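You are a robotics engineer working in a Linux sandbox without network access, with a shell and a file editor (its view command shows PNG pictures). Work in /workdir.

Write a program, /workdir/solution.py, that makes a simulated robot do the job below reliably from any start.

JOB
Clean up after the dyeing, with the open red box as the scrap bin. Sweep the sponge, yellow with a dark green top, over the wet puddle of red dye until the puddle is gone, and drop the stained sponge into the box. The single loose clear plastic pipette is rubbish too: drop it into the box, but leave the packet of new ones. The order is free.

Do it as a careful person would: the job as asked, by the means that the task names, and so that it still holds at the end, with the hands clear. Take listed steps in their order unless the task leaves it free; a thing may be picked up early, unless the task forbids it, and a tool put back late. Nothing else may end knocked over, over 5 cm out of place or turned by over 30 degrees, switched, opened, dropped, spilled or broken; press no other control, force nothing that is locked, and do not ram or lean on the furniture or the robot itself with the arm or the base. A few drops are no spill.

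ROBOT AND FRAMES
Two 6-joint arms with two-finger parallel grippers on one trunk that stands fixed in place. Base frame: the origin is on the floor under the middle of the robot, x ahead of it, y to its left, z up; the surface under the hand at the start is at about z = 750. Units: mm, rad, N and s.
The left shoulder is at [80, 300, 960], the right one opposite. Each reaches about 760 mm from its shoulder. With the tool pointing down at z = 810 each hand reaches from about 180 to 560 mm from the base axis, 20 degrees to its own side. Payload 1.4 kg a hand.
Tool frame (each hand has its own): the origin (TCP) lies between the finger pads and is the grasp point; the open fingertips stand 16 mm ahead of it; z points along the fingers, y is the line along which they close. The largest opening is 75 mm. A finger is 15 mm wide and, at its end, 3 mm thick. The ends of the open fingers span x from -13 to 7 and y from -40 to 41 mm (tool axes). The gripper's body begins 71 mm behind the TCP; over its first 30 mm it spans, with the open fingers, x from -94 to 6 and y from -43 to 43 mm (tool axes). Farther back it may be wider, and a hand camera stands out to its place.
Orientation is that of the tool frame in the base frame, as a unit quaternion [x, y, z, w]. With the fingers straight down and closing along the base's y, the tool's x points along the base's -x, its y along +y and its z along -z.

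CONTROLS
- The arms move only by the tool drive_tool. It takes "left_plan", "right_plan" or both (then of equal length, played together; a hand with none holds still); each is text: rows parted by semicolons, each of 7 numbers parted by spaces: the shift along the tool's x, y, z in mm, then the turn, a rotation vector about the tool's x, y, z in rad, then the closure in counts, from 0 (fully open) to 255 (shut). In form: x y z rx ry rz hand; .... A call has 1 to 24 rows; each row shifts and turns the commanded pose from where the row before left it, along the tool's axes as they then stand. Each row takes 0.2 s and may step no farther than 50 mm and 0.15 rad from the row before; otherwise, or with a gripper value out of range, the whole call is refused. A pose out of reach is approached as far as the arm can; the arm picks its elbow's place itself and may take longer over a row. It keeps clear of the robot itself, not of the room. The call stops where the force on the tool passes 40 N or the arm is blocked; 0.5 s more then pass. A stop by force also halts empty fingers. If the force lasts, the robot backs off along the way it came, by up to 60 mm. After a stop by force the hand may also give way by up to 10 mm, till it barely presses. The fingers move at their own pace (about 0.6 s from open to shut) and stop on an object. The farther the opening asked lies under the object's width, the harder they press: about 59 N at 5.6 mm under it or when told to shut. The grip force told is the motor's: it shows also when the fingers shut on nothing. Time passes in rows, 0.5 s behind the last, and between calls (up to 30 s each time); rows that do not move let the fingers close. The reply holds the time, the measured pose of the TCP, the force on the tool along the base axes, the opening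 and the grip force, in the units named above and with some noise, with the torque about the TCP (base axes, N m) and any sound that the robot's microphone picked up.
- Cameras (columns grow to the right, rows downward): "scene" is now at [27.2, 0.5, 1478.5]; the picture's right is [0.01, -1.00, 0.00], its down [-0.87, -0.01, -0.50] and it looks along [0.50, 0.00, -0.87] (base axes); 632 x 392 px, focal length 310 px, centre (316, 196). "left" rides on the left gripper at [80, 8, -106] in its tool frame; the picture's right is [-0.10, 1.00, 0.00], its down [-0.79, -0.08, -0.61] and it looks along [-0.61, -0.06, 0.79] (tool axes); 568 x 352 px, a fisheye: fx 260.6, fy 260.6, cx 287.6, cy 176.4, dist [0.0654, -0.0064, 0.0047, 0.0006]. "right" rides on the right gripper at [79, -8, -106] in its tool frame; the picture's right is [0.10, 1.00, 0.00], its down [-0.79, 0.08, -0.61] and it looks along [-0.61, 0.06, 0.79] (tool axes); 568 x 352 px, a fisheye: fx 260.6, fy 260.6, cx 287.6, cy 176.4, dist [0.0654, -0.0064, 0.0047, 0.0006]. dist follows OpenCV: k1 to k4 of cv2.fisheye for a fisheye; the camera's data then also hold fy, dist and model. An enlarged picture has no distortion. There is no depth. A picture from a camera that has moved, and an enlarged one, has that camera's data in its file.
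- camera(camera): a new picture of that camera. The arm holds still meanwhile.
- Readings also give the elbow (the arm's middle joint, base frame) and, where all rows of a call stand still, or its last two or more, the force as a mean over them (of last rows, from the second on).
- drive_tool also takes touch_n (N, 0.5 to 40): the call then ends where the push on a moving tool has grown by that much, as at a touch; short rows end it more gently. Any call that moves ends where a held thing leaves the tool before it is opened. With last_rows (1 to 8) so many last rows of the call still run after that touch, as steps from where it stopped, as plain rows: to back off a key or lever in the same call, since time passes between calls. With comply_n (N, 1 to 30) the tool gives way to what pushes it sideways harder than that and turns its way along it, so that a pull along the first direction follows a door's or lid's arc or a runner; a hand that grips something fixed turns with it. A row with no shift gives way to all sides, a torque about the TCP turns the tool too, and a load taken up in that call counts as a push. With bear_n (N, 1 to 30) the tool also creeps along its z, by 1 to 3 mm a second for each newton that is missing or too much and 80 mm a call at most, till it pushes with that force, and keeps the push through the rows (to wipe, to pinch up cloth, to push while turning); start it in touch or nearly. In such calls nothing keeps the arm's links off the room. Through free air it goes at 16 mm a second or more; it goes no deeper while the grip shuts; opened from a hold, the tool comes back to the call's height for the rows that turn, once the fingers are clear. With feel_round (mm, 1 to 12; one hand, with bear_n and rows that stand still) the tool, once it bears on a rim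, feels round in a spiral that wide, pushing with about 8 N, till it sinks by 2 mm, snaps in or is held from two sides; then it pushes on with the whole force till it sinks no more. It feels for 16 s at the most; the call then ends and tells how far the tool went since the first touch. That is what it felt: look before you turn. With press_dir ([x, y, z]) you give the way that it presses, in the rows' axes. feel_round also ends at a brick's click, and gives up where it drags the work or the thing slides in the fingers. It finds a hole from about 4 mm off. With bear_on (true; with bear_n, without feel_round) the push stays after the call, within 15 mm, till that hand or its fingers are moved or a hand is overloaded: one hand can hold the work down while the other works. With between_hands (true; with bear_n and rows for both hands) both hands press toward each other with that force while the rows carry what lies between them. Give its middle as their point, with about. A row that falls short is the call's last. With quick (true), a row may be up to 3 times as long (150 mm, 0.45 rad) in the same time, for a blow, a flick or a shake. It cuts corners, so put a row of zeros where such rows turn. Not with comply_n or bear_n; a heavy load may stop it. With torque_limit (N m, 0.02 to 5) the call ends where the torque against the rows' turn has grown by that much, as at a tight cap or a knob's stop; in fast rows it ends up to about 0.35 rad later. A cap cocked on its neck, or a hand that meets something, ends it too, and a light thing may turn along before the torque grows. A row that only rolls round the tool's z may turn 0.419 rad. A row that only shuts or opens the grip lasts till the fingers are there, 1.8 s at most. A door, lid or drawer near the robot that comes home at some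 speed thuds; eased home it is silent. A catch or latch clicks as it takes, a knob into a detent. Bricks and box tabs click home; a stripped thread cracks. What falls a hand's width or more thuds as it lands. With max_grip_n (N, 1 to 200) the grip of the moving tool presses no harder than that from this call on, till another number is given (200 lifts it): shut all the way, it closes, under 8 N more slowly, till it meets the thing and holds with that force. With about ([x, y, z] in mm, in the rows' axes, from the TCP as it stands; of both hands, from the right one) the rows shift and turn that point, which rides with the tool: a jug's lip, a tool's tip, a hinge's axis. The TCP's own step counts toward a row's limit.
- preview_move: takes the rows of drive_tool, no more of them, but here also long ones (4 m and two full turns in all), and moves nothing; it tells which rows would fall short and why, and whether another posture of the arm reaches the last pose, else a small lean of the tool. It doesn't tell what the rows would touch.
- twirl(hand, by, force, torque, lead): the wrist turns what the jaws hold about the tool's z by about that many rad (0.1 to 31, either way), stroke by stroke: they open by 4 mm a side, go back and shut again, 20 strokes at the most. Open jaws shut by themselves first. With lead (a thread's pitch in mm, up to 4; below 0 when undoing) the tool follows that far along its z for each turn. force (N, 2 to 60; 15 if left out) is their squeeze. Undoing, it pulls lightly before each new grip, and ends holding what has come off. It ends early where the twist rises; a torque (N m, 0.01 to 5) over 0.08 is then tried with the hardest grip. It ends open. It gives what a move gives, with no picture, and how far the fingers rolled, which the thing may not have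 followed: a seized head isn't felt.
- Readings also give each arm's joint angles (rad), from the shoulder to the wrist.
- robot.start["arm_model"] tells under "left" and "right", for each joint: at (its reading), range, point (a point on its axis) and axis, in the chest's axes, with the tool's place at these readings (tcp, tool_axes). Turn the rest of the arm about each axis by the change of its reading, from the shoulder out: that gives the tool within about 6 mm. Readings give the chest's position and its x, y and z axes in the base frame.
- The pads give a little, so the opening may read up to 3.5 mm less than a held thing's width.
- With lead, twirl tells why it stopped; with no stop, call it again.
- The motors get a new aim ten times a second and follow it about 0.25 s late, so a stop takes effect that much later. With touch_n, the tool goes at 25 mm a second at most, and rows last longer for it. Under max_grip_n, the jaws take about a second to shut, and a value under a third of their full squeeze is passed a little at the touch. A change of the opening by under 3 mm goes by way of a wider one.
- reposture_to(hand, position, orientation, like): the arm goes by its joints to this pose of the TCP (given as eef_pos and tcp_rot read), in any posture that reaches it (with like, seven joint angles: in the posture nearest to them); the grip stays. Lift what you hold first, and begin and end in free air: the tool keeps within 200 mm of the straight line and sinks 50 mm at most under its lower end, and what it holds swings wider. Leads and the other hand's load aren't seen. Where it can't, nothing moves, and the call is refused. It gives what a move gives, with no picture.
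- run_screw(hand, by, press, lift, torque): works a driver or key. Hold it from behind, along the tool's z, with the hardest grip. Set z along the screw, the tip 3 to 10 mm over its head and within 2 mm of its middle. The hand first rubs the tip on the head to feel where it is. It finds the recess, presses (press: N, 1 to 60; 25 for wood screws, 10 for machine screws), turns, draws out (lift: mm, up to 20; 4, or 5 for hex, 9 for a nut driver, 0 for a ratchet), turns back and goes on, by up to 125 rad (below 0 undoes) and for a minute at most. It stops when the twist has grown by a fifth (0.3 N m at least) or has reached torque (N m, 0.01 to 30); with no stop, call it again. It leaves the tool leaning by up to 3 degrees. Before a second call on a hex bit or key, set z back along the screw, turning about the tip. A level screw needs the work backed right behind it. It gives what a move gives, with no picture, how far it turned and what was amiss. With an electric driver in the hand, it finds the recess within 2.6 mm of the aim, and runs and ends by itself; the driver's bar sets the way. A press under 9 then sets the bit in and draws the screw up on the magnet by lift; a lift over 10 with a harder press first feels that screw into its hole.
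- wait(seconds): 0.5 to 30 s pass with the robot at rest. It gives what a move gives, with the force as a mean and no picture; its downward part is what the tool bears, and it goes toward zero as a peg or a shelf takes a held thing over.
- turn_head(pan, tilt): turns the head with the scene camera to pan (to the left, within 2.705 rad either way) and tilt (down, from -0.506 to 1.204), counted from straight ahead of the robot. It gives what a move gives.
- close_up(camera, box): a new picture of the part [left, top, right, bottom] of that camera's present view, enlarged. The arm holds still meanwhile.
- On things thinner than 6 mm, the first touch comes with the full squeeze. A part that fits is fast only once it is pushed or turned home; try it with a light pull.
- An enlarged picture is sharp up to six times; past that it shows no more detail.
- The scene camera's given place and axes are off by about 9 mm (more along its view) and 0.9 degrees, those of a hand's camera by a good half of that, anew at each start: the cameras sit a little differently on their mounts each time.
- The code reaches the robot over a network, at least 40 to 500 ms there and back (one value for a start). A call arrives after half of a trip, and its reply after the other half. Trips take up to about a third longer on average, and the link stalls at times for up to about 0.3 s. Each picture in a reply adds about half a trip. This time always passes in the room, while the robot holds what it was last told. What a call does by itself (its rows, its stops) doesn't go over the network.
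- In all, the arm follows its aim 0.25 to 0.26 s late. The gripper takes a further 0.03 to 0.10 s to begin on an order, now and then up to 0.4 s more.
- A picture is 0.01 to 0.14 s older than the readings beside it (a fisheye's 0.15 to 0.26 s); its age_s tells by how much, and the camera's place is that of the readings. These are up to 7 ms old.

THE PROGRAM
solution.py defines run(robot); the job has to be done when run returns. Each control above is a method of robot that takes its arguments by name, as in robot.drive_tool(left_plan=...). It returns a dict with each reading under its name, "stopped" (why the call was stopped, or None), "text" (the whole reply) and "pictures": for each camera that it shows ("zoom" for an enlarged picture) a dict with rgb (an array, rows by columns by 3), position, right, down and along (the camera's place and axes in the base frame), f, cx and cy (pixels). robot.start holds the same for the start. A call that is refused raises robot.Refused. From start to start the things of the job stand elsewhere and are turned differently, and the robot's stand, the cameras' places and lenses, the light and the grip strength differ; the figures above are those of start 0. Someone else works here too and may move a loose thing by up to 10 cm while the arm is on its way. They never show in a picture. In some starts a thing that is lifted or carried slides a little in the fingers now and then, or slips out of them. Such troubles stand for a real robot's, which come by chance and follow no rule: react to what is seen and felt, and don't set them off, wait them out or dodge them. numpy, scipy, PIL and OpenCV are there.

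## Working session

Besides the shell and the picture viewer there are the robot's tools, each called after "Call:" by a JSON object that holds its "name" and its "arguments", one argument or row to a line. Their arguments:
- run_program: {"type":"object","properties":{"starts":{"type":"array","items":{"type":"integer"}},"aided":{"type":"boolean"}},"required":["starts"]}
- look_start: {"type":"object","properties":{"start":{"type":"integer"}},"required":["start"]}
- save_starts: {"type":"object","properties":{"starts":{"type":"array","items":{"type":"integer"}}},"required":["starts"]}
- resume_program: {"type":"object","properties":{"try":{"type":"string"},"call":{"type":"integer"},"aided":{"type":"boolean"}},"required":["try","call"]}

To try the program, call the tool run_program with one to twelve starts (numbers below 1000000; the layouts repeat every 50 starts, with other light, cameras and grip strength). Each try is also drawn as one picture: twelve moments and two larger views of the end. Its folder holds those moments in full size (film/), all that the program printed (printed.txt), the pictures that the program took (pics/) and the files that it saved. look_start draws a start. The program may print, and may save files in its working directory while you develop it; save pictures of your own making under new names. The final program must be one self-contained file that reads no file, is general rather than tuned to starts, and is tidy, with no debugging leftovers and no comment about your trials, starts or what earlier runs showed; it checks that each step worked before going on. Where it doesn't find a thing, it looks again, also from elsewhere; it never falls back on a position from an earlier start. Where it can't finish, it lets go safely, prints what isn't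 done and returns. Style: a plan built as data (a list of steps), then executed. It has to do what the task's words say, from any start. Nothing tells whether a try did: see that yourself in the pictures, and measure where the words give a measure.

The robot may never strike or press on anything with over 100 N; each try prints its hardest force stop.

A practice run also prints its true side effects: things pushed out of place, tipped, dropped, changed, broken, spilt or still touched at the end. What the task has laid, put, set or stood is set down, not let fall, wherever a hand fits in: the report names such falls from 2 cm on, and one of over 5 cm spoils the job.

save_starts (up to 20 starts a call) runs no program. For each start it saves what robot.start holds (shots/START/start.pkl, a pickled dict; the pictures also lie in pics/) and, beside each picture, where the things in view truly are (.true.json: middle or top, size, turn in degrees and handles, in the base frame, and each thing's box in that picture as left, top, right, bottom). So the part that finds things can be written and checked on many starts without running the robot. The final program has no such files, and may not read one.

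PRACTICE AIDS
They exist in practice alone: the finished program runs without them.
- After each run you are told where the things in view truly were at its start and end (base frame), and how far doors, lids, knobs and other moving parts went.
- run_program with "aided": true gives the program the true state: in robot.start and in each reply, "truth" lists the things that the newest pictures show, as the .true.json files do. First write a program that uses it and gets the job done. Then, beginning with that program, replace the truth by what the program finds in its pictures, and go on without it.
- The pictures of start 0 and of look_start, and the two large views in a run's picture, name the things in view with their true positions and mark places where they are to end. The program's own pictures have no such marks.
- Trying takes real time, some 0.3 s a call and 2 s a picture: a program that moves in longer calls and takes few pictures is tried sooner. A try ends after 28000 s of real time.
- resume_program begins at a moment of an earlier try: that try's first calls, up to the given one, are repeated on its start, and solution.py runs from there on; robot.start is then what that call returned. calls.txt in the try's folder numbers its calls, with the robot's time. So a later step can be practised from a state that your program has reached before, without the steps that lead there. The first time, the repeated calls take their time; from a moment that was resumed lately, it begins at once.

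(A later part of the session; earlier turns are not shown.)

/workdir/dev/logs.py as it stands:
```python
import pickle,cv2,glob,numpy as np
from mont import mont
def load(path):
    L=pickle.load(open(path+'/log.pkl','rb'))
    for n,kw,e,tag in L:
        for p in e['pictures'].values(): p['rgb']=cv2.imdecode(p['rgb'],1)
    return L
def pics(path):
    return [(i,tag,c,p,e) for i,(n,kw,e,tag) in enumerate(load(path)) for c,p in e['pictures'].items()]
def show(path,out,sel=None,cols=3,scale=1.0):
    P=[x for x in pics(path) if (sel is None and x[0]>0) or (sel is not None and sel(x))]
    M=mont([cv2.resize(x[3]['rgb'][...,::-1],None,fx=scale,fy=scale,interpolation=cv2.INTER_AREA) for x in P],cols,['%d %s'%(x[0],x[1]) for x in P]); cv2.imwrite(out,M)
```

Call:
{"name": "run_program", "arguments": {
  "starts": [202,203,204,205,206,207,208,209,210,211,212,213],
  "aided": true
}}

```text
start 202: the program ran to its end; ended at 231 s after 135 calls; force stops 0; side effects: none; picture: runs/037_start202/film.png
truly, at the start (base frame, mm): sponge middle [356.0, -169.0, 766.0]; gift box middle [580.0, -186.0, 798.0], turned -166.0 degrees; pipette middle [494.0, 162.0, 758.0], turned 33.0 degrees; spice mould middle [425.0, 325.0, 760.0], turned -90.0 degrees; square glass middle [510.0, 251.0, 780.0], turned -93.0 degrees; paper cup middle [542.0, 339.0, 796.0], turned 108.0 degrees; place mat middle [477.0, 199.0, 751.0], turned -90.0 degrees; wooden wick holder middle [498.0, 185.0, 752.0], turned 38.0 degrees; long candle wick middle [582.0, 234.0, 757.0], turned -85.0 degrees; melting pot middle [488.0, 68.0, 773.0], turned -89.0 degrees; short candle wick middle [680.0, -354.0, 756.0], turned 0.0 degrees; short candle wick middle [680.0,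 -380.0, 756.0], turned 3.0 degrees; paper towel middle [421.0, 594.0, 751.0], its own corners [[312.0, 483.0, 754.0], [528.0, 481.0, 753.0], [530.0, 706.0, 757.0], [314.0, 708.0, 754.0]], 100% lying open; paper towel middle [431.0, 605.0, 750.0], its own corners [[371.0, 462.0, 750.0], [577.0, 552.0, 750.0], [491.0, 749.0, 752.0], [285.0, 659.0, 748.0]], 100% lying open; leaf mould middle [708.0, 315.0, 755.0], turned -50.0 degrees; christmas mould middle [704.0, 367.0, 778.0], turned -104.0 degrees
truly, at the end (base frame, mm): sponge middle [568.0, -191.0, 778.0]; gift box middle [580.0, -186.0, 798.0], turned -166.0 degrees; pipette middle [581.0, -185.0, 761.0], turned -26.0 degrees; spice mould middle [426.0, 322.0, 760.0], turned -90.0 degrees; paper towel middle [421.0, 594.0, 751.0], its own corners [[312.0, 483.0, 754.0], [528.0, 481.0, 753.0], [530.0, 706.0, 757.0], [314.0, 708.0, 754.0]], 100% lying open; paper towel middle [431.0, 605.0, 750.0], its own corners [[371.0, 462.0, 750.0], [577.0, 552.0, 750.0], [491.0, 749.0, 752.0], [285.0, 659.0, 748.0]], 100% lying open; paper cup middle [543.0, 336.0, 796.0], turned 108.0 degrees; fragrance bottle cap middle [568.0, 401.0, 806.0], turned -98.0 degrees; fragrance bottle middle [568.0, 401.0, 780.0], turned -98.0 degrees; square glass middle [511.0, 248.0, 780.0], turned -92.0 degrees; place mat middle [479.0, 196.0, 751.0], turned -90.0 degrees; wooden wick holder middle [500.0, 182.0, 752.0], turned 39.0 degrees; long candle wick middle [584.0, 232.0, 757.0], turned -84.0 degrees; candle tin middle [650.0, -580.0, 773.0], turned -90.0 degrees; short candle wick middle [680.0, -405.0, 756.0], turned 6.0 degrees; short candle wick middle [680.0, -380.0, 756.0], turned 3.0 degrees
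find the box: done
drop the pipette into the box: done
move the hands clear: done
wipe up the puddle: done
drop the sponge into the box: done
move the hands clear: done

start 203: the program ran to its end; ended at 280 s after 159 calls; force stops 0; side effects: none; picture: runs/037_start203/film.png
truly, at the start (base frame, mm): sponge middle [408.0, -168.0, 766.0]; gift box middle [627.0, -136.0, 798.0], turned 99.0 degrees; pipette middle [494.0, 162.0, 758.0], turned 33.0 degrees; spice mould middle [425.0, 325.0, 760.0], turned -90.0 degrees; square glass middle [510.0, 251.0, 780.0], turned -93.0 degrees; paper cup middle [542.0, 339.0, 796.0], turned 108.0 degrees; place mat middle [477.0, 199.0, 751.0], turned -90.0 degrees; wooden wick holder middle [498.0, 185.0, 752.0], turned 38.0 degrees; long candle wick middle [582.0, 234.0, 757.0], turned -85.0 degrees; melting pot middle [488.0, 68.0, 773.0], turned -89.0 degrees; short candle wick middle [680.0, -354.0, 756.0], turned 0.0 degrees; short candle wick middle [680.0, -380.0, 756.0], turned 3.0 degrees; short candle wick middle [680.0, -405.0, 756.0], turned 6.0 degrees; paper towel middle [421.0, 594.0, 751.0], its own corners [[312.0, 483.0, 754.0], [528.0, 481.0, 753.0], [530.0, 706.0, 757.0], [314.0, 708.0, 754.0]], 100% lying open; paper towel middle [431.0, 605.0, 750.0], its own corners [[371.0, 462.0, 750.0], [577.0, 552.0, 750.0], [491.0, 749.0, 752.0], [285.0, 659.0, 748.0]], 100% lying open; leaf mould middle [708.0, 315.0, 755.0], turned -50.0 degrees
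truly, at the end (base frame, mm): sponge middle [635.0, -123.0, 778.0]; gift box middle [627.0, -136.0, 798.0], turned 99.0 degrees; pipette middle [634.0, -138.0, 761.0], turned -39.0 degrees; spice mould middle [426.0, 321.0, 760.0], turned -90.0 degrees; paper towel middle [421.0, 594.0, 751.0], its own corners [[312.0, 483.0, 754.0], [528.0, 481.0, 753.0], [530.0, 706.0, 757.0], [314.0, 708.0, 754.0]], 100% lying open; paper towel middle [431.0, 605.0, 750.0], its own corners [[371.0, 462.0, 750.0], [577.0, 552.0, 750.0], [491.0, 749.0, 752.0], [285.0, 659.0, 748.0]], 100% lying open; paper cup middle [543.0, 336.0, 796.0], turned 108.0 degrees; fragrance bottle cap middle [568.0, 400.0, 806.0], turned -98.0 degrees; fragrance bottle middle [568.0, 400.0, 780.0], turned -98.0 degrees; square glass middle [511.0, 248.0, 780.0], turned -92.0 degrees; place mat middle [479.0, 195.0, 751.0], turned -90.0 degrees; wooden wick holder middle [500.0, 182.0, 752.0], turned 39.0 degrees; long candle wick middle [584.0, 231.0, 757.0], turned -84.0 degrees; short candle wick middle [680.0, -405.0, 756.0], turned 6.0 degrees; candle tin middle [650.0, -580.0, 773.0], turned -90.0 degrees; short candle wick middle [680.0, -380.0, 756.0], turned 3.0 degrees
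find the box: done
drop the pipette into the box: done
move the hands clear: done
wipe up the puddle: done
drop the sponge into the box: done
move the hands clear: done

start 204: the program ran to its end; ended at 279 s after 141 calls; force stops 0; side effects: none; picture: runs/037_start204/film.png
truly, at the start (base frame, mm): sponge middle [382.0, -43.0, 766.0]; gift box middle [566.0, -103.0, 798.0], turned 108.0 degrees; pipette middle [494.0, 212.0, 758.0], turned 33.0 degrees; spice mould middle [425.0, 375.0, 760.0], turned -90.0 degrees; square glass middle [510.0, 301.0, 780.0], turned -93.0 degrees; place mat middle [477.0, 249.0, 751.0], turned -90.0 degrees; wooden wick holder middle [498.0, 235.0, 752.0], turned 38.0 degrees; paper cup middle [542.0, 389.0, 796.0], turned 108.0 degrees; long candle wick middle [582.0, 284.0, 757.0], turned -85.0 degrees; melting pot middle [488.0, 118.0, 773.0], turned -89.0 degrees; short candle wick middle [680.0, -304.0, 756.0], turned 0.0 degrees; short candle wick middle [680.0, -330.0, 756.0], turned 3.0 degrees; short candle wick middle [680.0, -355.0, 756.0], turned 6.0 degrees; taper candle middle [713.0, 197.0, 962.0], turned -90.0 degrees; wooden wick holder middle [690.0, -415.0, 751.0], turned -2.0 degrees; leaf mould middle [708.0, 365.0, 755.0], turned -50.0 degrees
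truly, at the end (base frame, mm): sponge middle [560.0, -86.0, 778.0]; gift box middle [561.0, -96.0, 798.0], turned 107.0 degrees; pipette middle [565.0, -106.0, 761.0], turned -24.0 degrees; spice mould middle [426.0, 372.0, 760.0], turned -90.0 degrees; paper cup middle [543.0, 386.0, 796.0], turned 108.0 degrees; paper towel middle [421.0, 644.0, 751.0], its own corners [[312.0, 533.0, 754.0], [528.0, 531.0, 753.0], [530.0, 756.0, 757.0], [314.0, 758.0, 754.0]], 100% lying open; paper towel middle [431.0, 655.0, 750.0], its own corners [[371.0, 512.0, 750.0], [577.0, 602.0, 750.0], [491.0, 799.0, 752.0], [285.0, 709.0, 748.0]], 100% lying open; fragrance bottle cap middle [568.0, 451.0, 806.0], turned -98.0 degrees; square glass middle [511.0, 298.0, 780.0], turned -92.0 degrees; fragrance bottle middle [568.0, 451.0, 780.0], turned -98.0 degrees; place mat middle [479.0, 246.0, 751.0], turned -90.0 degrees; wooden wick holder middle [500.0, 232.0, 752.0], turned 39.0 degrees; long candle wick middle [584.0, 282.0, 757.0], turned -84.0 degrees; candle tin middle [650.0, -530.0, 773.0], turned -90.0 degrees; melting pot middle [490.0, 116.0, 773.0], turned -89.0 degrees; short candle wick middle [680.0, -355.0, 756.0], turned 6.0 degrees
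find the box: done
drop the pipette into the box: done
move the hands clear: done
wipe up the puddle: done
drop the sponge into the box: done
move the hands clear: done

start 205: the program ran to its end; ended at 281 s after 164 calls; force stops 0; side effects: none; picture: runs/037_start205/film.png
truly, at the start (base frame, mm): sponge middle [484.0, -45.0, 766.0]; gift box middle [632.0, -93.0, 798.0], turned 17.0 degrees; pipette middle [544.0, 262.0, 758.0], turned 33.0 degrees; place mat middle [527.0, 299.0, 751.0], turned -90.0 degrees; spice mould middle [475.0, 425.0, 760.0], turned -90.0 degrees; wooden wick holder middle [548.0, 285.0, 752.0], turned 38.0 degrees; square glass middle [560.0, 351.0, 780.0], turned -93.0 degrees; melting pot middle [538.0, 168.0, 773.0], turned -89.0 degrees; paper cup middle [592.0, 439.0, 796.0], turned 108.0 degrees; long candle wick middle [632.0, 334.0, 757.0], turned -85.0 degrees; fragrance bottle cap middle [617.0, 504.0, 806.0], turned -98.0 degrees; fragrance bottle middle [617.0, 504.0, 780.0], turned -98.0 degrees; short candle wick middle [730.0, -305.0, 756.0], turned 6.0 degrees; short candle wick middle [730.0, -280.0, 756.0], turned 3.0 degrees; short candle wick middle [730.0, -254.0, 756.0], turned 0.0 degrees; candle tin middle [700.0, -480.0, 773.0], turned -90.0 degrees
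truly, at the end (base frame, mm): sponge middle [640.0, -94.0, 777.0]; gift box middle [632.0, -93.0, 798.0], turned 17.0 degrees; pipette middle [631.0, -99.0, 761.0], turned -27.0 degrees; spice mould middle [474.0, 428.0, 760.0], turned -91.0 degrees; square glass middle [559.0, 352.0, 780.0], turned -93.0 degrees; place mat middle [526.0, 302.0, 751.0], turned -90.0 degrees; paper cup middle [591.0, 441.0, 796.0], turned 108.0 degrees; wooden wick holder middle [548.0, 287.0, 752.0], turned 38.0 degrees; paper towel middle [471.0, 694.0, 751.0], its own corners [[362.0, 583.0, 754.0], [578.0, 581.0, 753.0], [580.0, 806.0, 757.0], [364.0, 808.0, 754.0]], 100% lying open; fragrance bottle cap middle [617.0, 506.0, 806.0], turned -98.0 degrees; paper towel middle [481.0, 705.0, 750.0], its own corners [[421.0, 562.0, 750.0], [627.0, 652.0, 750.0], [541.0, 849.0, 752.0], [335.0, 759.0, 748.0]], 100% lying open; fragrance bottle middle [617.0, 506.0, 780.0], turned -98.0 degrees; long candle wick middle [631.0, 336.0, 757.0], turned -85.0 degrees; melting pot middle [537.0, 170.0, 773.0], turned -89.0 degrees
find the box: done
drop the pipette into the box: done
move the hands clear: done
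wipe up the puddle: done
drop the sponge into the box: done
move the hands clear: done

start 206: the program ran to its end; ended at 269 s after 159 calls; force stops 0; side effects: none; picture: runs/037_start206/film.png
truly, at the start (base frame, mm): sponge middle [366.0, -113.0, 766.0]; gift box middle [557.0, -53.0, 798.0], turned 93.0 degrees; pipette middle [494.0, 212.0, 758.0], turned 33.0 degrees; spice mould middle [425.0, 375.0, 760.0], turned -90.0 degrees; square glass middle [510.0, 301.0, 780.0], turned -93.0 degrees; place mat middle [477.0, 249.0, 751.0], turned -90.0 degrees; wooden wick holder middle [498.0, 235.0, 752.0], turned 38.0 degrees; paper cup middle [542.0, 389.0, 796.0], turned 108.0 degrees; long candle wick middle [582.0, 284.0, 757.0], turned -85.0 degrees; melting pot middle [488.0, 118.0, 773.0], turned -89.0 degrees; short candle wick middle [680.0, -304.0, 756.0], turned 0.0 degrees; short candle wick middle [680.0, -330.0, 756.0], turned 3.0 degrees; short candle wick middle [680.0, -355.0, 756.0], turned 6.0 degrees; taper candle middle [713.0, 197.0, 962.0], turned -90.0 degrees; wooden wick holder middle [690.0, -415.0, 751.0], turned -2.0 degrees; leaf mould middle [708.0, 365.0, 755.0], turned -50.0 degrees
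truly, at the end (base frame, mm): sponge middle [567.0, -45.0, 778.0]; gift box middle [557.0, -53.0, 798.0], turned 93.0 degrees; pipette middle [562.0, -57.0, 761.0], turned -44.0 degrees; spice mould middle [425.0, 373.0, 760.0], turned -90.0 degrees; paper cup middle [542.0, 387.0, 796.0], turned 108.0 degrees; paper towel middle [421.0, 644.0, 751.0], its own corners [[312.0, 533.0, 754.0], [528.0, 531.0, 753.0], [530.0, 756.0, 757.0], [314.0, 758.0, 754.0]], 100% lying open; fragrance bottle cap middle [567.0, 452.0, 806.0], turned -98.0 degrees; paper towel middle [431.0, 655.0, 750.0], its own corners [[371.0, 512.0, 750.0], [577.0, 602.0, 750.0], [491.0, 799.0, 752.0], [285.0, 709.0, 748.0]], 100% lying open; square glass middle [510.0, 299.0, 780.0], turned -92.0 degrees; fragrance bottle middle [567.0, 452.0, 780.0], turned -98.0 degrees; place mat middle [478.0, 247.0, 751.0], turned -90.0 degrees; wooden wick holder middle [500.0, 233.0, 752.0], turned 39.0 degrees; long candle wick middle [583.0, 282.0, 757.0], turned -84.0 degrees; candle tin middle [650.0, -530.0, 773.0], turned -90.0 degrees; melting pot middle [490.0, 117.0, 773.0], turned -89.0 degrees; short candle wick middle [680.0, -355.0, 756.0], turned 6.0 degrees
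find the box: done
drop the pipette into the box: done
move the hands clear: done
wipe up the puddle: done
drop the sponge into the box: done
move the hands clear: done

start 207: the program ran to its end; ended at 280 s after 145 calls; force stops 0; side effects: none; picture: runs/037_start207/film.png
truly, at the start (base frame, mm): sponge middle [400.0, -56.0, 766.0]; gift box middle [625.0, -119.0, 798.0], turned 33.0 degrees; pipette middle [494.0, 262.0, 758.0], turned 33.0 degrees; place mat middle [477.0, 299.0, 751.0], turned -90.0 degrees; square glass middle [510.0, 351.0, 780.0], turned -93.0 degrees; wooden wick holder middle [498.0, 285.0, 752.0], turned 38.0 degrees; spice mould middle [425.0, 425.0, 760.0], turned -90.0 degrees; melting pot middle [488.0, 168.0, 773.0], turned -89.0 degrees; paper cup middle [542.0, 439.0, 796.0], turned 108.0 degrees; long candle wick middle [582.0, 334.0, 757.0], turned -85.0 degrees; fragrance bottle cap middle [567.0, 504.0, 806.0], turned -98.0 degrees; fragrance bottle middle [567.0, 504.0, 780.0], turned -98.0 degrees; short candle wick middle [680.0, -305.0, 756.0], turned 6.0 degrees; short candle wick middle [680.0, -280.0, 756.0], turned 3.0 degrees; short candle wick middle [680.0, -254.0, 756.0], turned 0.0 degrees; taper candle middle [713.0, 247.0, 962.0], turned -90.0 degrees
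truly, at the end (base frame, mm): sponge middle [638.0, -108.0, 803.0]; gift box middle [625.0, -119.0, 799.0], turned 33.0 degrees; pipette middle [631.0, -128.0, 761.0], turned -7.0 degrees; spice mould middle [426.0, 422.0, 760.0], turned -90.0 degrees; paper cup middle [543.0, 436.0, 796.0], turned 108.0 degrees; square glass middle [511.0, 348.0, 780.0], turned -92.0 degrees; place mat middle [479.0, 297.0, 751.0], turned -90.0 degrees; fragrance bottle cap middle [568.0, 502.0, 806.0], turned -98.0 degrees; paper towel middle [421.0, 694.0, 751.0], its own corners [[312.0, 583.0, 754.0], [528.0, 581.0, 753.0], [530.0, 806.0, 757.0], [314.0, 808.0, 754.0]], 100% lying open; fragrance bottle middle [568.0, 502.0, 780.0], turned -98.0 degrees; wooden wick holder middle [500.0, 283.0, 752.0], turned 39.0 degrees; paper towel middle [431.0, 705.0, 750.0], its own corners [[371.0, 562.0, 750.0], [577.0, 652.0, 750.0], [491.0, 849.0, 752.0], [285.0, 759.0, 748.0]], 100% lying open; long candle wick middle [584.0, 332.0, 757.0], turned -84.0 degrees; melting pot middle [491.0, 167.0, 773.0], turned -89.0 degrees; candle tin middle [650.0, -480.0, 773.0], turned -90.0 degrees; candle tin middle [645.0, -570.0, 773.0], turned -90.0 degrees
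find the box: done
drop the pipette into the box: done
move the hands clear: done
wipe up the puddle: done
drop the sponge into the box: done
move the hands clear: done

start 208: the program ran to its end; ended at 244 s after 137 calls; force stops 0; side effects: none; picture: runs/037_start208/film.png
truly, at the start (base frame, mm): sponge middle [407.0, -23.0, 766.0]; gift box middle [677.0, -97.0, 798.0], turned -10.0 degrees; pipette middle [544.0, 212.0, 758.0], turned 33.0 degrees; spice mould middle [475.0, 375.0, 760.0], turned -90.0 degrees; place mat middle [527.0, 249.0, 751.0], turned -90.0 degrees; square glass middle [560.0, 301.0, 780.0], turned -93.0 degrees; wooden wick holder middle [548.0, 235.0, 752.0], turned 38.0 degrees; paper cup middle [592.0, 389.0, 796.0], turned 108.0 degrees; melting pot middle [538.0, 118.0, 773.0], turned -89.0 degrees; long candle wick middle [632.0, 284.0, 757.0], turned -85.0 degrees; short candle wick middle [730.0, -304.0, 756.0], turned 0.0 degrees; short candle wick middle [730.0, -330.0, 756.0], turned 3.0 degrees; short candle wick middle [730.0, -355.0, 756.0], turned 6.0 degrees; paper towel middle [471.0, 644.0, 751.0], its own corners [[362.0, 533.0, 754.0], [578.0, 531.0, 753.0], [580.0, 756.0, 757.0], [364.0, 758.0, 754.0]], 100% lying open; wooden wick holder middle [740.0, -415.0, 751.0], turned -2.0 degrees; taper candle middle [763.0, 197.0, 962.0], turned -90.0 degrees
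truly, at the end (base frame, mm): sponge middle [674.0, -107.0, 777.0]; gift box middle [677.0, -97.0, 798.0], turned -10.0 degrees; pipette middle [682.0, -103.0, 760.0], turned -58.0 degrees; spice mould middle [476.0, 372.0, 760.0], turned -90.0 degrees; paper towel middle [471.0, 644.0, 751.0], its own corners [[362.0, 533.0, 754.0], [578.0, 531.0, 753.0], [580.0, 756.0, 757.0], [364.0, 758.0, 754.0]], 100% lying open; paper towel middle [481.0, 655.0, 750.0], its own corners [[421.0, 512.0, 750.0], [627.0, 602.0, 750.0], [541.0, 799.0, 752.0], [335.0, 709.0, 748.0]], 100% lying open; paper cup middle [593.0, 386.0, 796.0], turned 108.0 degrees; square glass middle [561.0, 298.0, 780.0], turned -92.0 degrees; fragrance bottle cap middle [617.0, 451.0, 806.0], turned -98.0 degrees; place mat middle [529.0, 246.0, 751.0], turned -90.0 degrees; fragrance bottle middle [617.0, 451.0, 780.0], turned -98.0 degrees; wooden wick holder middle [547.0, 233.0, 752.0], turned 39.0 degrees; long candle wick middle [634.0, 282.0, 757.0], turned -84.0 degrees
find the box: done
drop the pipette into the box: done
move the hands clear: done
wipe up the puddle: done
drop the sponge into the box: done
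move the hands clear: done

start 209: the program ran to its end; ended at 374 s after 223 calls; force stops 0; side effects: none; picture: runs/037_start209/film.png
truly, at the start (base frame, mm): sponge middle [460.0, -115.0, 766.0]; gift box middle [749.0, -130.0, 798.0], turned 144.0 degrees; pipette middle [594.0, 212.0, 758.0], turned 33.0 degrees; spice mould middle [525.0, 375.0, 760.0], turned -90.0 degrees; place mat middle [577.0, 249.0, 751.0], turned -90.0 degrees; square glass middle [610.0, 301.0, 780.0], turned -93.0 degrees; wooden wick holder middle [598.0, 235.0, 752.0], turned 38.0 degrees; paper cup middle [642.0, 389.0, 796.0], turned 108.0 degrees; melting pot middle [588.0, 118.0, 773.0], turned -89.0 degrees; long candle wick middle [682.0, 284.0, 757.0], turned -85.0 degrees; paper towel middle [521.0, 644.0, 751.0], its own corners [[412.0, 533.0, 754.0], [628.0, 531.0, 753.0], [630.0, 756.0, 757.0], [414.0, 758.0, 754.0]], 100% lying open; short candle wick middle [780.0, -304.0, 756.0], turned 0.0 degrees; short candle wick middle [780.0, -330.0, 756.0], turned 3.0 degrees; short candle wick middle [780.0, -355.0, 756.0], turned 6.0 degrees; paper towel middle [531.0, 655.0, 750.0], its own corners [[471.0, 512.0, 750.0], [677.0, 602.0, 750.0], [591.0, 799.0, 752.0], [385.0, 709.0, 748.0]], 100% lying open; wooden wick holder middle [790.0, -415.0, 751.0], turned -2.0 degrees
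truly, at the end (base frame, mm): sponge middle [757.0, -127.0, 777.0]; gift box middle [749.0, -130.0, 798.0], turned 144.0 degrees; pipette middle [744.0, -137.0, 761.0], turned 4.0 degrees; spice mould middle [528.0, 372.0, 760.0], turned -90.0 degrees; paper towel middle [521.0, 644.0, 751.0], its own corners [[412.0, 533.0, 754.0], [628.0, 531.0, 753.0], [630.0, 756.0, 757.0], [414.0, 758.0, 754.0]], 100% lying open; paper towel middle [531.0, 655.0, 750.0], its own corners [[471.0, 512.0, 750.0], [677.0, 602.0, 750.0], [591.0, 799.0, 752.0], [385.0, 709.0, 748.0]], 100% lying open; paper cup middle [644.0, 386.0, 796.0], turned 108.0 degrees; square glass middle [613.0, 298.0, 780.0], turned -92.0 degrees; place mat middle [581.0, 246.0, 751.0], turned -90.0 degrees; fragrance bottle cap middle [669.0, 451.0, 806.0], turned -98.0 degrees; fragrance bottle middle [669.0, 451.0, 780.0], turned -98.0 degrees; wooden wick holder middle [602.0, 232.0, 752.0], turned 39.0 degrees
find the box: done
drop the pipette into the box: the pipette is not where it was
drop the pipette into the box: done
move the hands clear: done
wipe up the puddle: done
drop the sponge into the box: done
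move the hands clear: done

start 210: the program ran to its end; ended at 254 s after 151 calls; force stops 0; side effects: none; picture: runs/037_start210/film.png
truly, at the start (base frame, mm): sponge middle [432.0, -89.0, 766.0]; gift box middle [565.0, -149.0, 798.0], turned 91.0 degrees; pipette middle [494.0, 162.0, 758.0], turned 33.0 degrees; spice mould middle [425.0, 325.0, 760.0], turned -90.0 degrees; square glass middle [510.0, 251.0, 780.0], turned -93.0 degrees; paper cup middle [542.0, 339.0, 796.0], turned 108.0 degrees; place mat middle [477.0, 199.0, 751.0], turned -90.0 degrees; wooden wick holder middle [498.0, 185.0, 752.0], turned 38.0 degrees; long candle wick middle [582.0, 234.0, 757.0], turned -85.0 degrees; melting pot middle [488.0, 68.0, 773.0], turned -89.0 degrees; short candle wick middle [680.0, -354.0, 756.0], turned 0.0 degrees; short candle wick middle [680.0, -380.0, 756.0], turned 3.0 degrees; paper towel middle [421.0, 594.0, 751.0], its own corners [[312.0, 483.0, 754.0], [528.0, 481.0, 753.0], [530.0, 706.0, 757.0], [314.0, 708.0, 754.0]], 100% lying open; paper towel middle [431.0, 605.0, 750.0], its own corners [[371.0, 462.0, 750.0], [577.0, 552.0, 750.0], [491.0, 749.0, 752.0], [285.0, 659.0, 748.0]], 100% lying open; leaf mould middle [708.0, 315.0, 755.0], turned -50.0 degrees; christmas mould middle [704.0, 367.0, 778.0], turned -104.0 degrees
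truly, at the end (base frame, mm): sponge middle [560.0, -153.0, 777.0]; gift box middle [565.0, -149.0, 798.0], turned 91.0 degrees; pipette middle [568.0, -146.0, 761.0], turned -41.0 degrees; spice mould middle [426.0, 323.0, 760.0], turned -90.0 degrees; paper towel middle [421.0, 594.0, 751.0], its own corners [[312.0, 483.0, 754.0], [528.0, 481.0, 753.0], [530.0, 706.0, 757.0], [314.0, 708.0, 754.0]], 100% lying open; paper towel middle [431.0, 605.0, 750.0], its own corners [[371.0, 462.0, 750.0], [577.0, 552.0, 750.0], [491.0, 749.0, 752.0], [285.0, 659.0, 748.0]], 100% lying open; paper cup middle [542.0, 337.0, 796.0], turned 108.0 degrees; fragrance bottle cap middle [567.0, 402.0, 806.0], turned -98.0 degrees; fragrance bottle middle [567.0, 402.0, 780.0], turned -98.0 degrees; square glass middle [510.0, 249.0, 780.0], turned -92.0 degrees; place mat middle [478.0, 197.0, 751.0], turned -90.0 degrees; wooden wick holder middle [499.0, 183.0, 752.0], turned 38.0 degrees; long candle wick middle [583.0, 232.0, 757.0], turned -85.0 degrees; candle tin middle [650.0, -580.0, 773.0], turned -90.0 degrees; short candle wick middle [680.0, -405.0, 756.0], turned 6.0 degrees; short candle wick middle [680.0, -380.0, 756.0], turned 3.0 degrees
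find the box: done
drop the pipette into the box: done
move the hands clear: done
wipe up the puddle: done
drop the sponge into the box: done
move the hands clear: done

start 211: the program ran to its end; ended at 294 s after 173 calls; force stops 0; side effects: none; picture: runs/037_start211/film.png
truly, at the start (base frame, mm): sponge middle [447.0, -38.0, 766.0]; gift box middle [635.0, -81.0, 798.0], turned 13.0 degrees; pipette middle [544.0, 262.0, 758.0], turned 33.0 degrees; place mat middle [527.0, 299.0, 751.0], turned -90.0 degrees; spice mould middle [475.0, 425.0, 760.0], turned -90.0 degrees; wooden wick holder middle [548.0, 285.0, 752.0], turned 38.0 degrees; square glass middle [560.0, 351.0, 780.0], turned -93.0 degrees; melting pot middle [538.0, 168.0, 773.0], turned -89.0 degrees; paper cup middle [592.0, 439.0, 796.0], turned 108.0 degrees; long candle wick middle [632.0, 334.0, 757.0], turned -85.0 degrees; fragrance bottle cap middle [617.0, 504.0, 806.0], turned -98.0 degrees; fragrance bottle middle [617.0, 504.0, 780.0], turned -98.0 degrees; short candle wick middle [730.0, -305.0, 756.0], turned 6.0 degrees; short candle wick middle [730.0, -280.0, 756.0], turned 3.0 degrees; short candle wick middle [730.0, -254.0, 756.0], turned 0.0 degrees; candle tin middle [700.0, -480.0, 773.0], turned -90.0 degrees
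truly, at the end (base frame, mm): sponge middle [640.0, -90.0, 777.0]; gift box middle [635.0, -81.0, 798.0], turned 13.0 degrees; pipette middle [644.0, -82.0, 761.0], turned -35.0 degrees; spice mould middle [474.0, 428.0, 760.0], turned -91.0 degrees; square glass middle [559.0, 353.0, 780.0], turned -93.0 degrees; place mat middle [526.0, 302.0, 751.0], turned -90.0 degrees; paper cup middle [591.0, 441.0, 796.0], turned 108.0 degrees; wooden wick holder middle [548.0, 287.0, 752.0], turned 38.0 degrees; paper towel middle [471.0, 694.0, 751.0], its own corners [[362.0, 583.0, 754.0], [578.0, 581.0, 753.0], [580.0, 806.0, 757.0], [364.0, 808.0, 754.0]], 100% lying open; fragrance bottle cap middle [617.0, 506.0, 806.0], turned -98.0 degrees; paper towel middle [481.0, 705.0, 750.0], its own corners [[421.0, 562.0, 750.0], [627.0, 652.0, 750.0], [541.0, 849.0, 752.0], [335.0, 759.0, 748.0]], 100% lying open; fragrance bottle middle [617.0, 506.0, 780.0], turned -98.0 degrees; long candle wick middle [632.0, 336.0, 757.0], turned -85.0 degrees; melting pot middle [537.0, 172.0, 773.0], turned -89.0 degrees
find the box: done
drop the pipette into the box: done
move the hands clear: done
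wipe up the puddle: done
drop the sponge into the box: done
move the hands clear: done

start 212: the program ran to its end; ended at 356 s after 180 calls; force stops 0; side effects: none; picture: runs/037_start212/film.png
truly, at the start (base frame, mm): sponge middle [535.0, -144.0, 766.0]; gift box middle [734.0, -212.0, 798.0], turned -164.0 degrees; pipette middle [594.0, 162.0, 758.0], turned 33.0 degrees; spice mould middle [525.0, 325.0, 760.0], turned -90.0 degrees; square glass middle [610.0, 251.0, 780.0], turned -93.0 degrees; place mat middle [577.0, 199.0, 751.0], turned -90.0 degrees; paper cup middle [642.0, 339.0, 796.0], turned 108.0 degrees; wooden wick holder middle [598.0, 185.0, 752.0], turned 38.0 degrees; fragrance bottle cap middle [667.0, 404.0, 806.0], turned -98.0 degrees; fragrance bottle middle [667.0, 404.0, 780.0], turned -98.0 degrees; long candle wick middle [682.0, 234.0, 757.0], turned -85.0 degrees; melting pot middle [588.0, 68.0, 773.0], turned -89.0 degrees; paper towel middle [521.0, 594.0, 751.0], its own corners [[412.0, 483.0, 754.0], [628.0, 481.0, 753.0], [630.0, 706.0, 757.0], [414.0, 708.0, 754.0]], 100% lying open; paper towel middle [531.0, 605.0, 750.0], its own corners [[471.0, 462.0, 750.0], [677.0, 552.0, 750.0], [591.0, 749.0, 752.0], [385.0, 659.0, 748.0]], 100% lying open; short candle wick middle [780.0, -354.0, 756.0], turned 0.0 degrees; short candle wick middle [780.0, -380.0, 756.0], turned 3.0 degrees
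truly, at the end (base frame, mm): sponge middle [746.0, -213.0, 777.0]; gift box middle [734.0, -212.0, 799.0], turned -164.0 degrees; pipette middle [738.0, -222.0, 761.0], turned -25.0 degrees; spice mould middle [526.0, 322.0, 760.0], turned -90.0 degrees; paper towel middle [521.0, 594.0, 751.0], its own corners [[412.0, 483.0, 754.0], [628.0, 481.0, 753.0], [630.0, 706.0, 757.0], [414.0, 708.0, 754.0]], 100% lying open; paper towel middle [531.0, 605.0, 750.0], its own corners [[471.0, 462.0, 750.0], [677.0, 552.0, 750.0], [591.0, 749.0, 752.0], [385.0, 659.0, 748.0]], 100% lying open; paper cup middle [643.0, 337.0, 796.0], turned 108.0 degrees; fragrance bottle cap middle [668.0, 402.0, 806.0], turned -98.0 degrees; square glass middle [612.0, 249.0, 780.0], turned -92.0 degrees; fragrance bottle middle [668.0, 402.0, 780.0], turned -98.0 degrees; place mat middle [580.0, 197.0, 751.0], turned -90.0 degrees
find the box: done
drop the pipette into the box: done
move the hands clear: done
wipe up the puddle: done
drop the sponge into the box: done
move the hands clear: done

start 213: the program ran to its end; ended at 278 s after 138 calls; force stops 0; side effects: none; picture: runs/037_start213/film.png
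truly, at the start (base frame, mm): sponge middle [512.0, -36.0, 766.0]; gift box middle [730.0, -37.0, 798.0], turned 105.0 degrees; pipette middle [594.0, 262.0, 758.0], turned 33.0 degrees; spice mould middle [525.0, 425.0, 760.0], turned -90.0 degrees; place mat middle [577.0, 299.0, 751.0], turned -90.0 degrees; wooden wick holder middle [598.0, 285.0, 752.0], turned 38.0 degrees; square glass middle [610.0, 351.0, 780.0], turned -93.0 degrees; melting pot middle [588.0, 168.0, 773.0], turned -89.0 degrees; paper cup middle [642.0, 439.0, 796.0], turned 108.0 degrees; long candle wick middle [682.0, 334.0, 757.0], turned -85.0 degrees; short candle wick middle [780.0, -305.0, 756.0], turned 6.0 degrees; short candle wick middle [780.0, -280.0, 756.0], turned 3.0 degrees; short candle wick middle [780.0, -254.0, 756.0], turned 0.0 degrees; candle tin middle [750.0, -480.0, 773.0], turned -90.0 degrees; wooden wick holder middle [790.0, -365.0, 751.0], turned -2.0 degrees; taper candle middle [813.0, 247.0, 962.0], turned -90.0 degrees
truly, at the end (base frame, mm): sponge middle [750.0, -46.0, 777.0]; gift box middle [734.0, -36.0, 798.0], turned 106.0 degrees; pipette middle [743.0, -32.0, 761.0], turned -33.0 degrees; spice mould middle [526.0, 421.0, 760.0], turned -90.0 degrees; square glass middle [611.0, 348.0, 780.0], turned -92.0 degrees; place mat middle [579.0, 296.0, 751.0], turned -90.0 degrees; paper cup middle [643.0, 436.0, 796.0], turned 108.0 degrees; paper towel middle [521.0, 694.0, 751.0], its own corners [[412.0, 583.0, 754.0], [628.0, 581.0, 753.0], [630.0, 806.0, 757.0], [414.0, 808.0, 754.0]], 100% lying open; wooden wick holder middle [600.0, 282.0, 752.0], turned 39.0 degrees; paper towel middle [531.0, 705.0, 750.0], its own corners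 [[471.0, 562.0, 750.0], [677.0, 652.0, 750.0], [591.0, 849.0, 752.0], [385.0, 759.0, 748.0]], 100% lying open; fragrance bottle cap middle [667.0, 501.0, 806.0], turned -98.0 degrees; fragrance bottle middle [667.0, 501.0, 780.0], turned -98.0 degrees
find the box: done
drop the pipette into the box: done
move the hands clear: done
wipe up the puddle: done
drop the sponge into the box: done
move the hands clear: done
```

```bash
cd /workdir/dev; python3 ev.py 037 | cut -c1-250
```

```text
037_start202 stain 0.032 0.034 | gaps 34 26 26 | 129:pip[-5  5  0]@drop_in_ | swings 0 relay 0
037_start203 stain 0.057 0.018 0.018 | gaps 34 38 32 | | swings 0 relay 0
037_start204 stain 0.012 0.012 | gaps 32 26 26 | 135:gif[-5  7  0]@drop_in_ 135:pip[-8 -3  0]@drop_in_ | swings 0 relay 0
037_start205 stain 0.033 0.022 0.023 | gaps 29 26 26 | 33:pip[ 8 -9  2]@grip 158:pip[-10  -8   0]@drop_in_ | swings 0 relay 0
037_start206 stain 0.053 0.014 0.015 | gaps 34 32 31 | | swings 0 relay 0
037_start207 stain 0.010 0.009 | gaps 34 30 27 | | swings 0 relay 0
037_start208 stain 0.008 0.009 | gaps 30 27 26 | | swings 0 relay 0
037_start209 stain 0.009 0.007 | gaps 31 27 26 | 22:pip[ 15 -26   0]@straddle 50:pip[-20  20  -4]@pick_pip 217:pip[-9 -8  1]@drop_in_ | the pipette is not where it was swings 1 relay 1
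037_start210 stain 0.019 0.018 | gaps 34 29 26 | | swings 0 relay 0
037_start211 stain 0.025 0.023 0.024 | gaps 29 27 27 | 42:pip[ 8 -7  1]@grip | swings 0 relay 0
037_start212 stain 0.008 0.009 | gaps 28 27 27 | 65:pip[ 1 -9  0]@grip 175:pip[-2 -9  1]@drop_in_ | swings 0 relay 1
037_start213 stain 0.010 0.011 | gaps 31 27 27 | 132:gif[4 1 0]@drop_in_ | swings 0 relay 0
```

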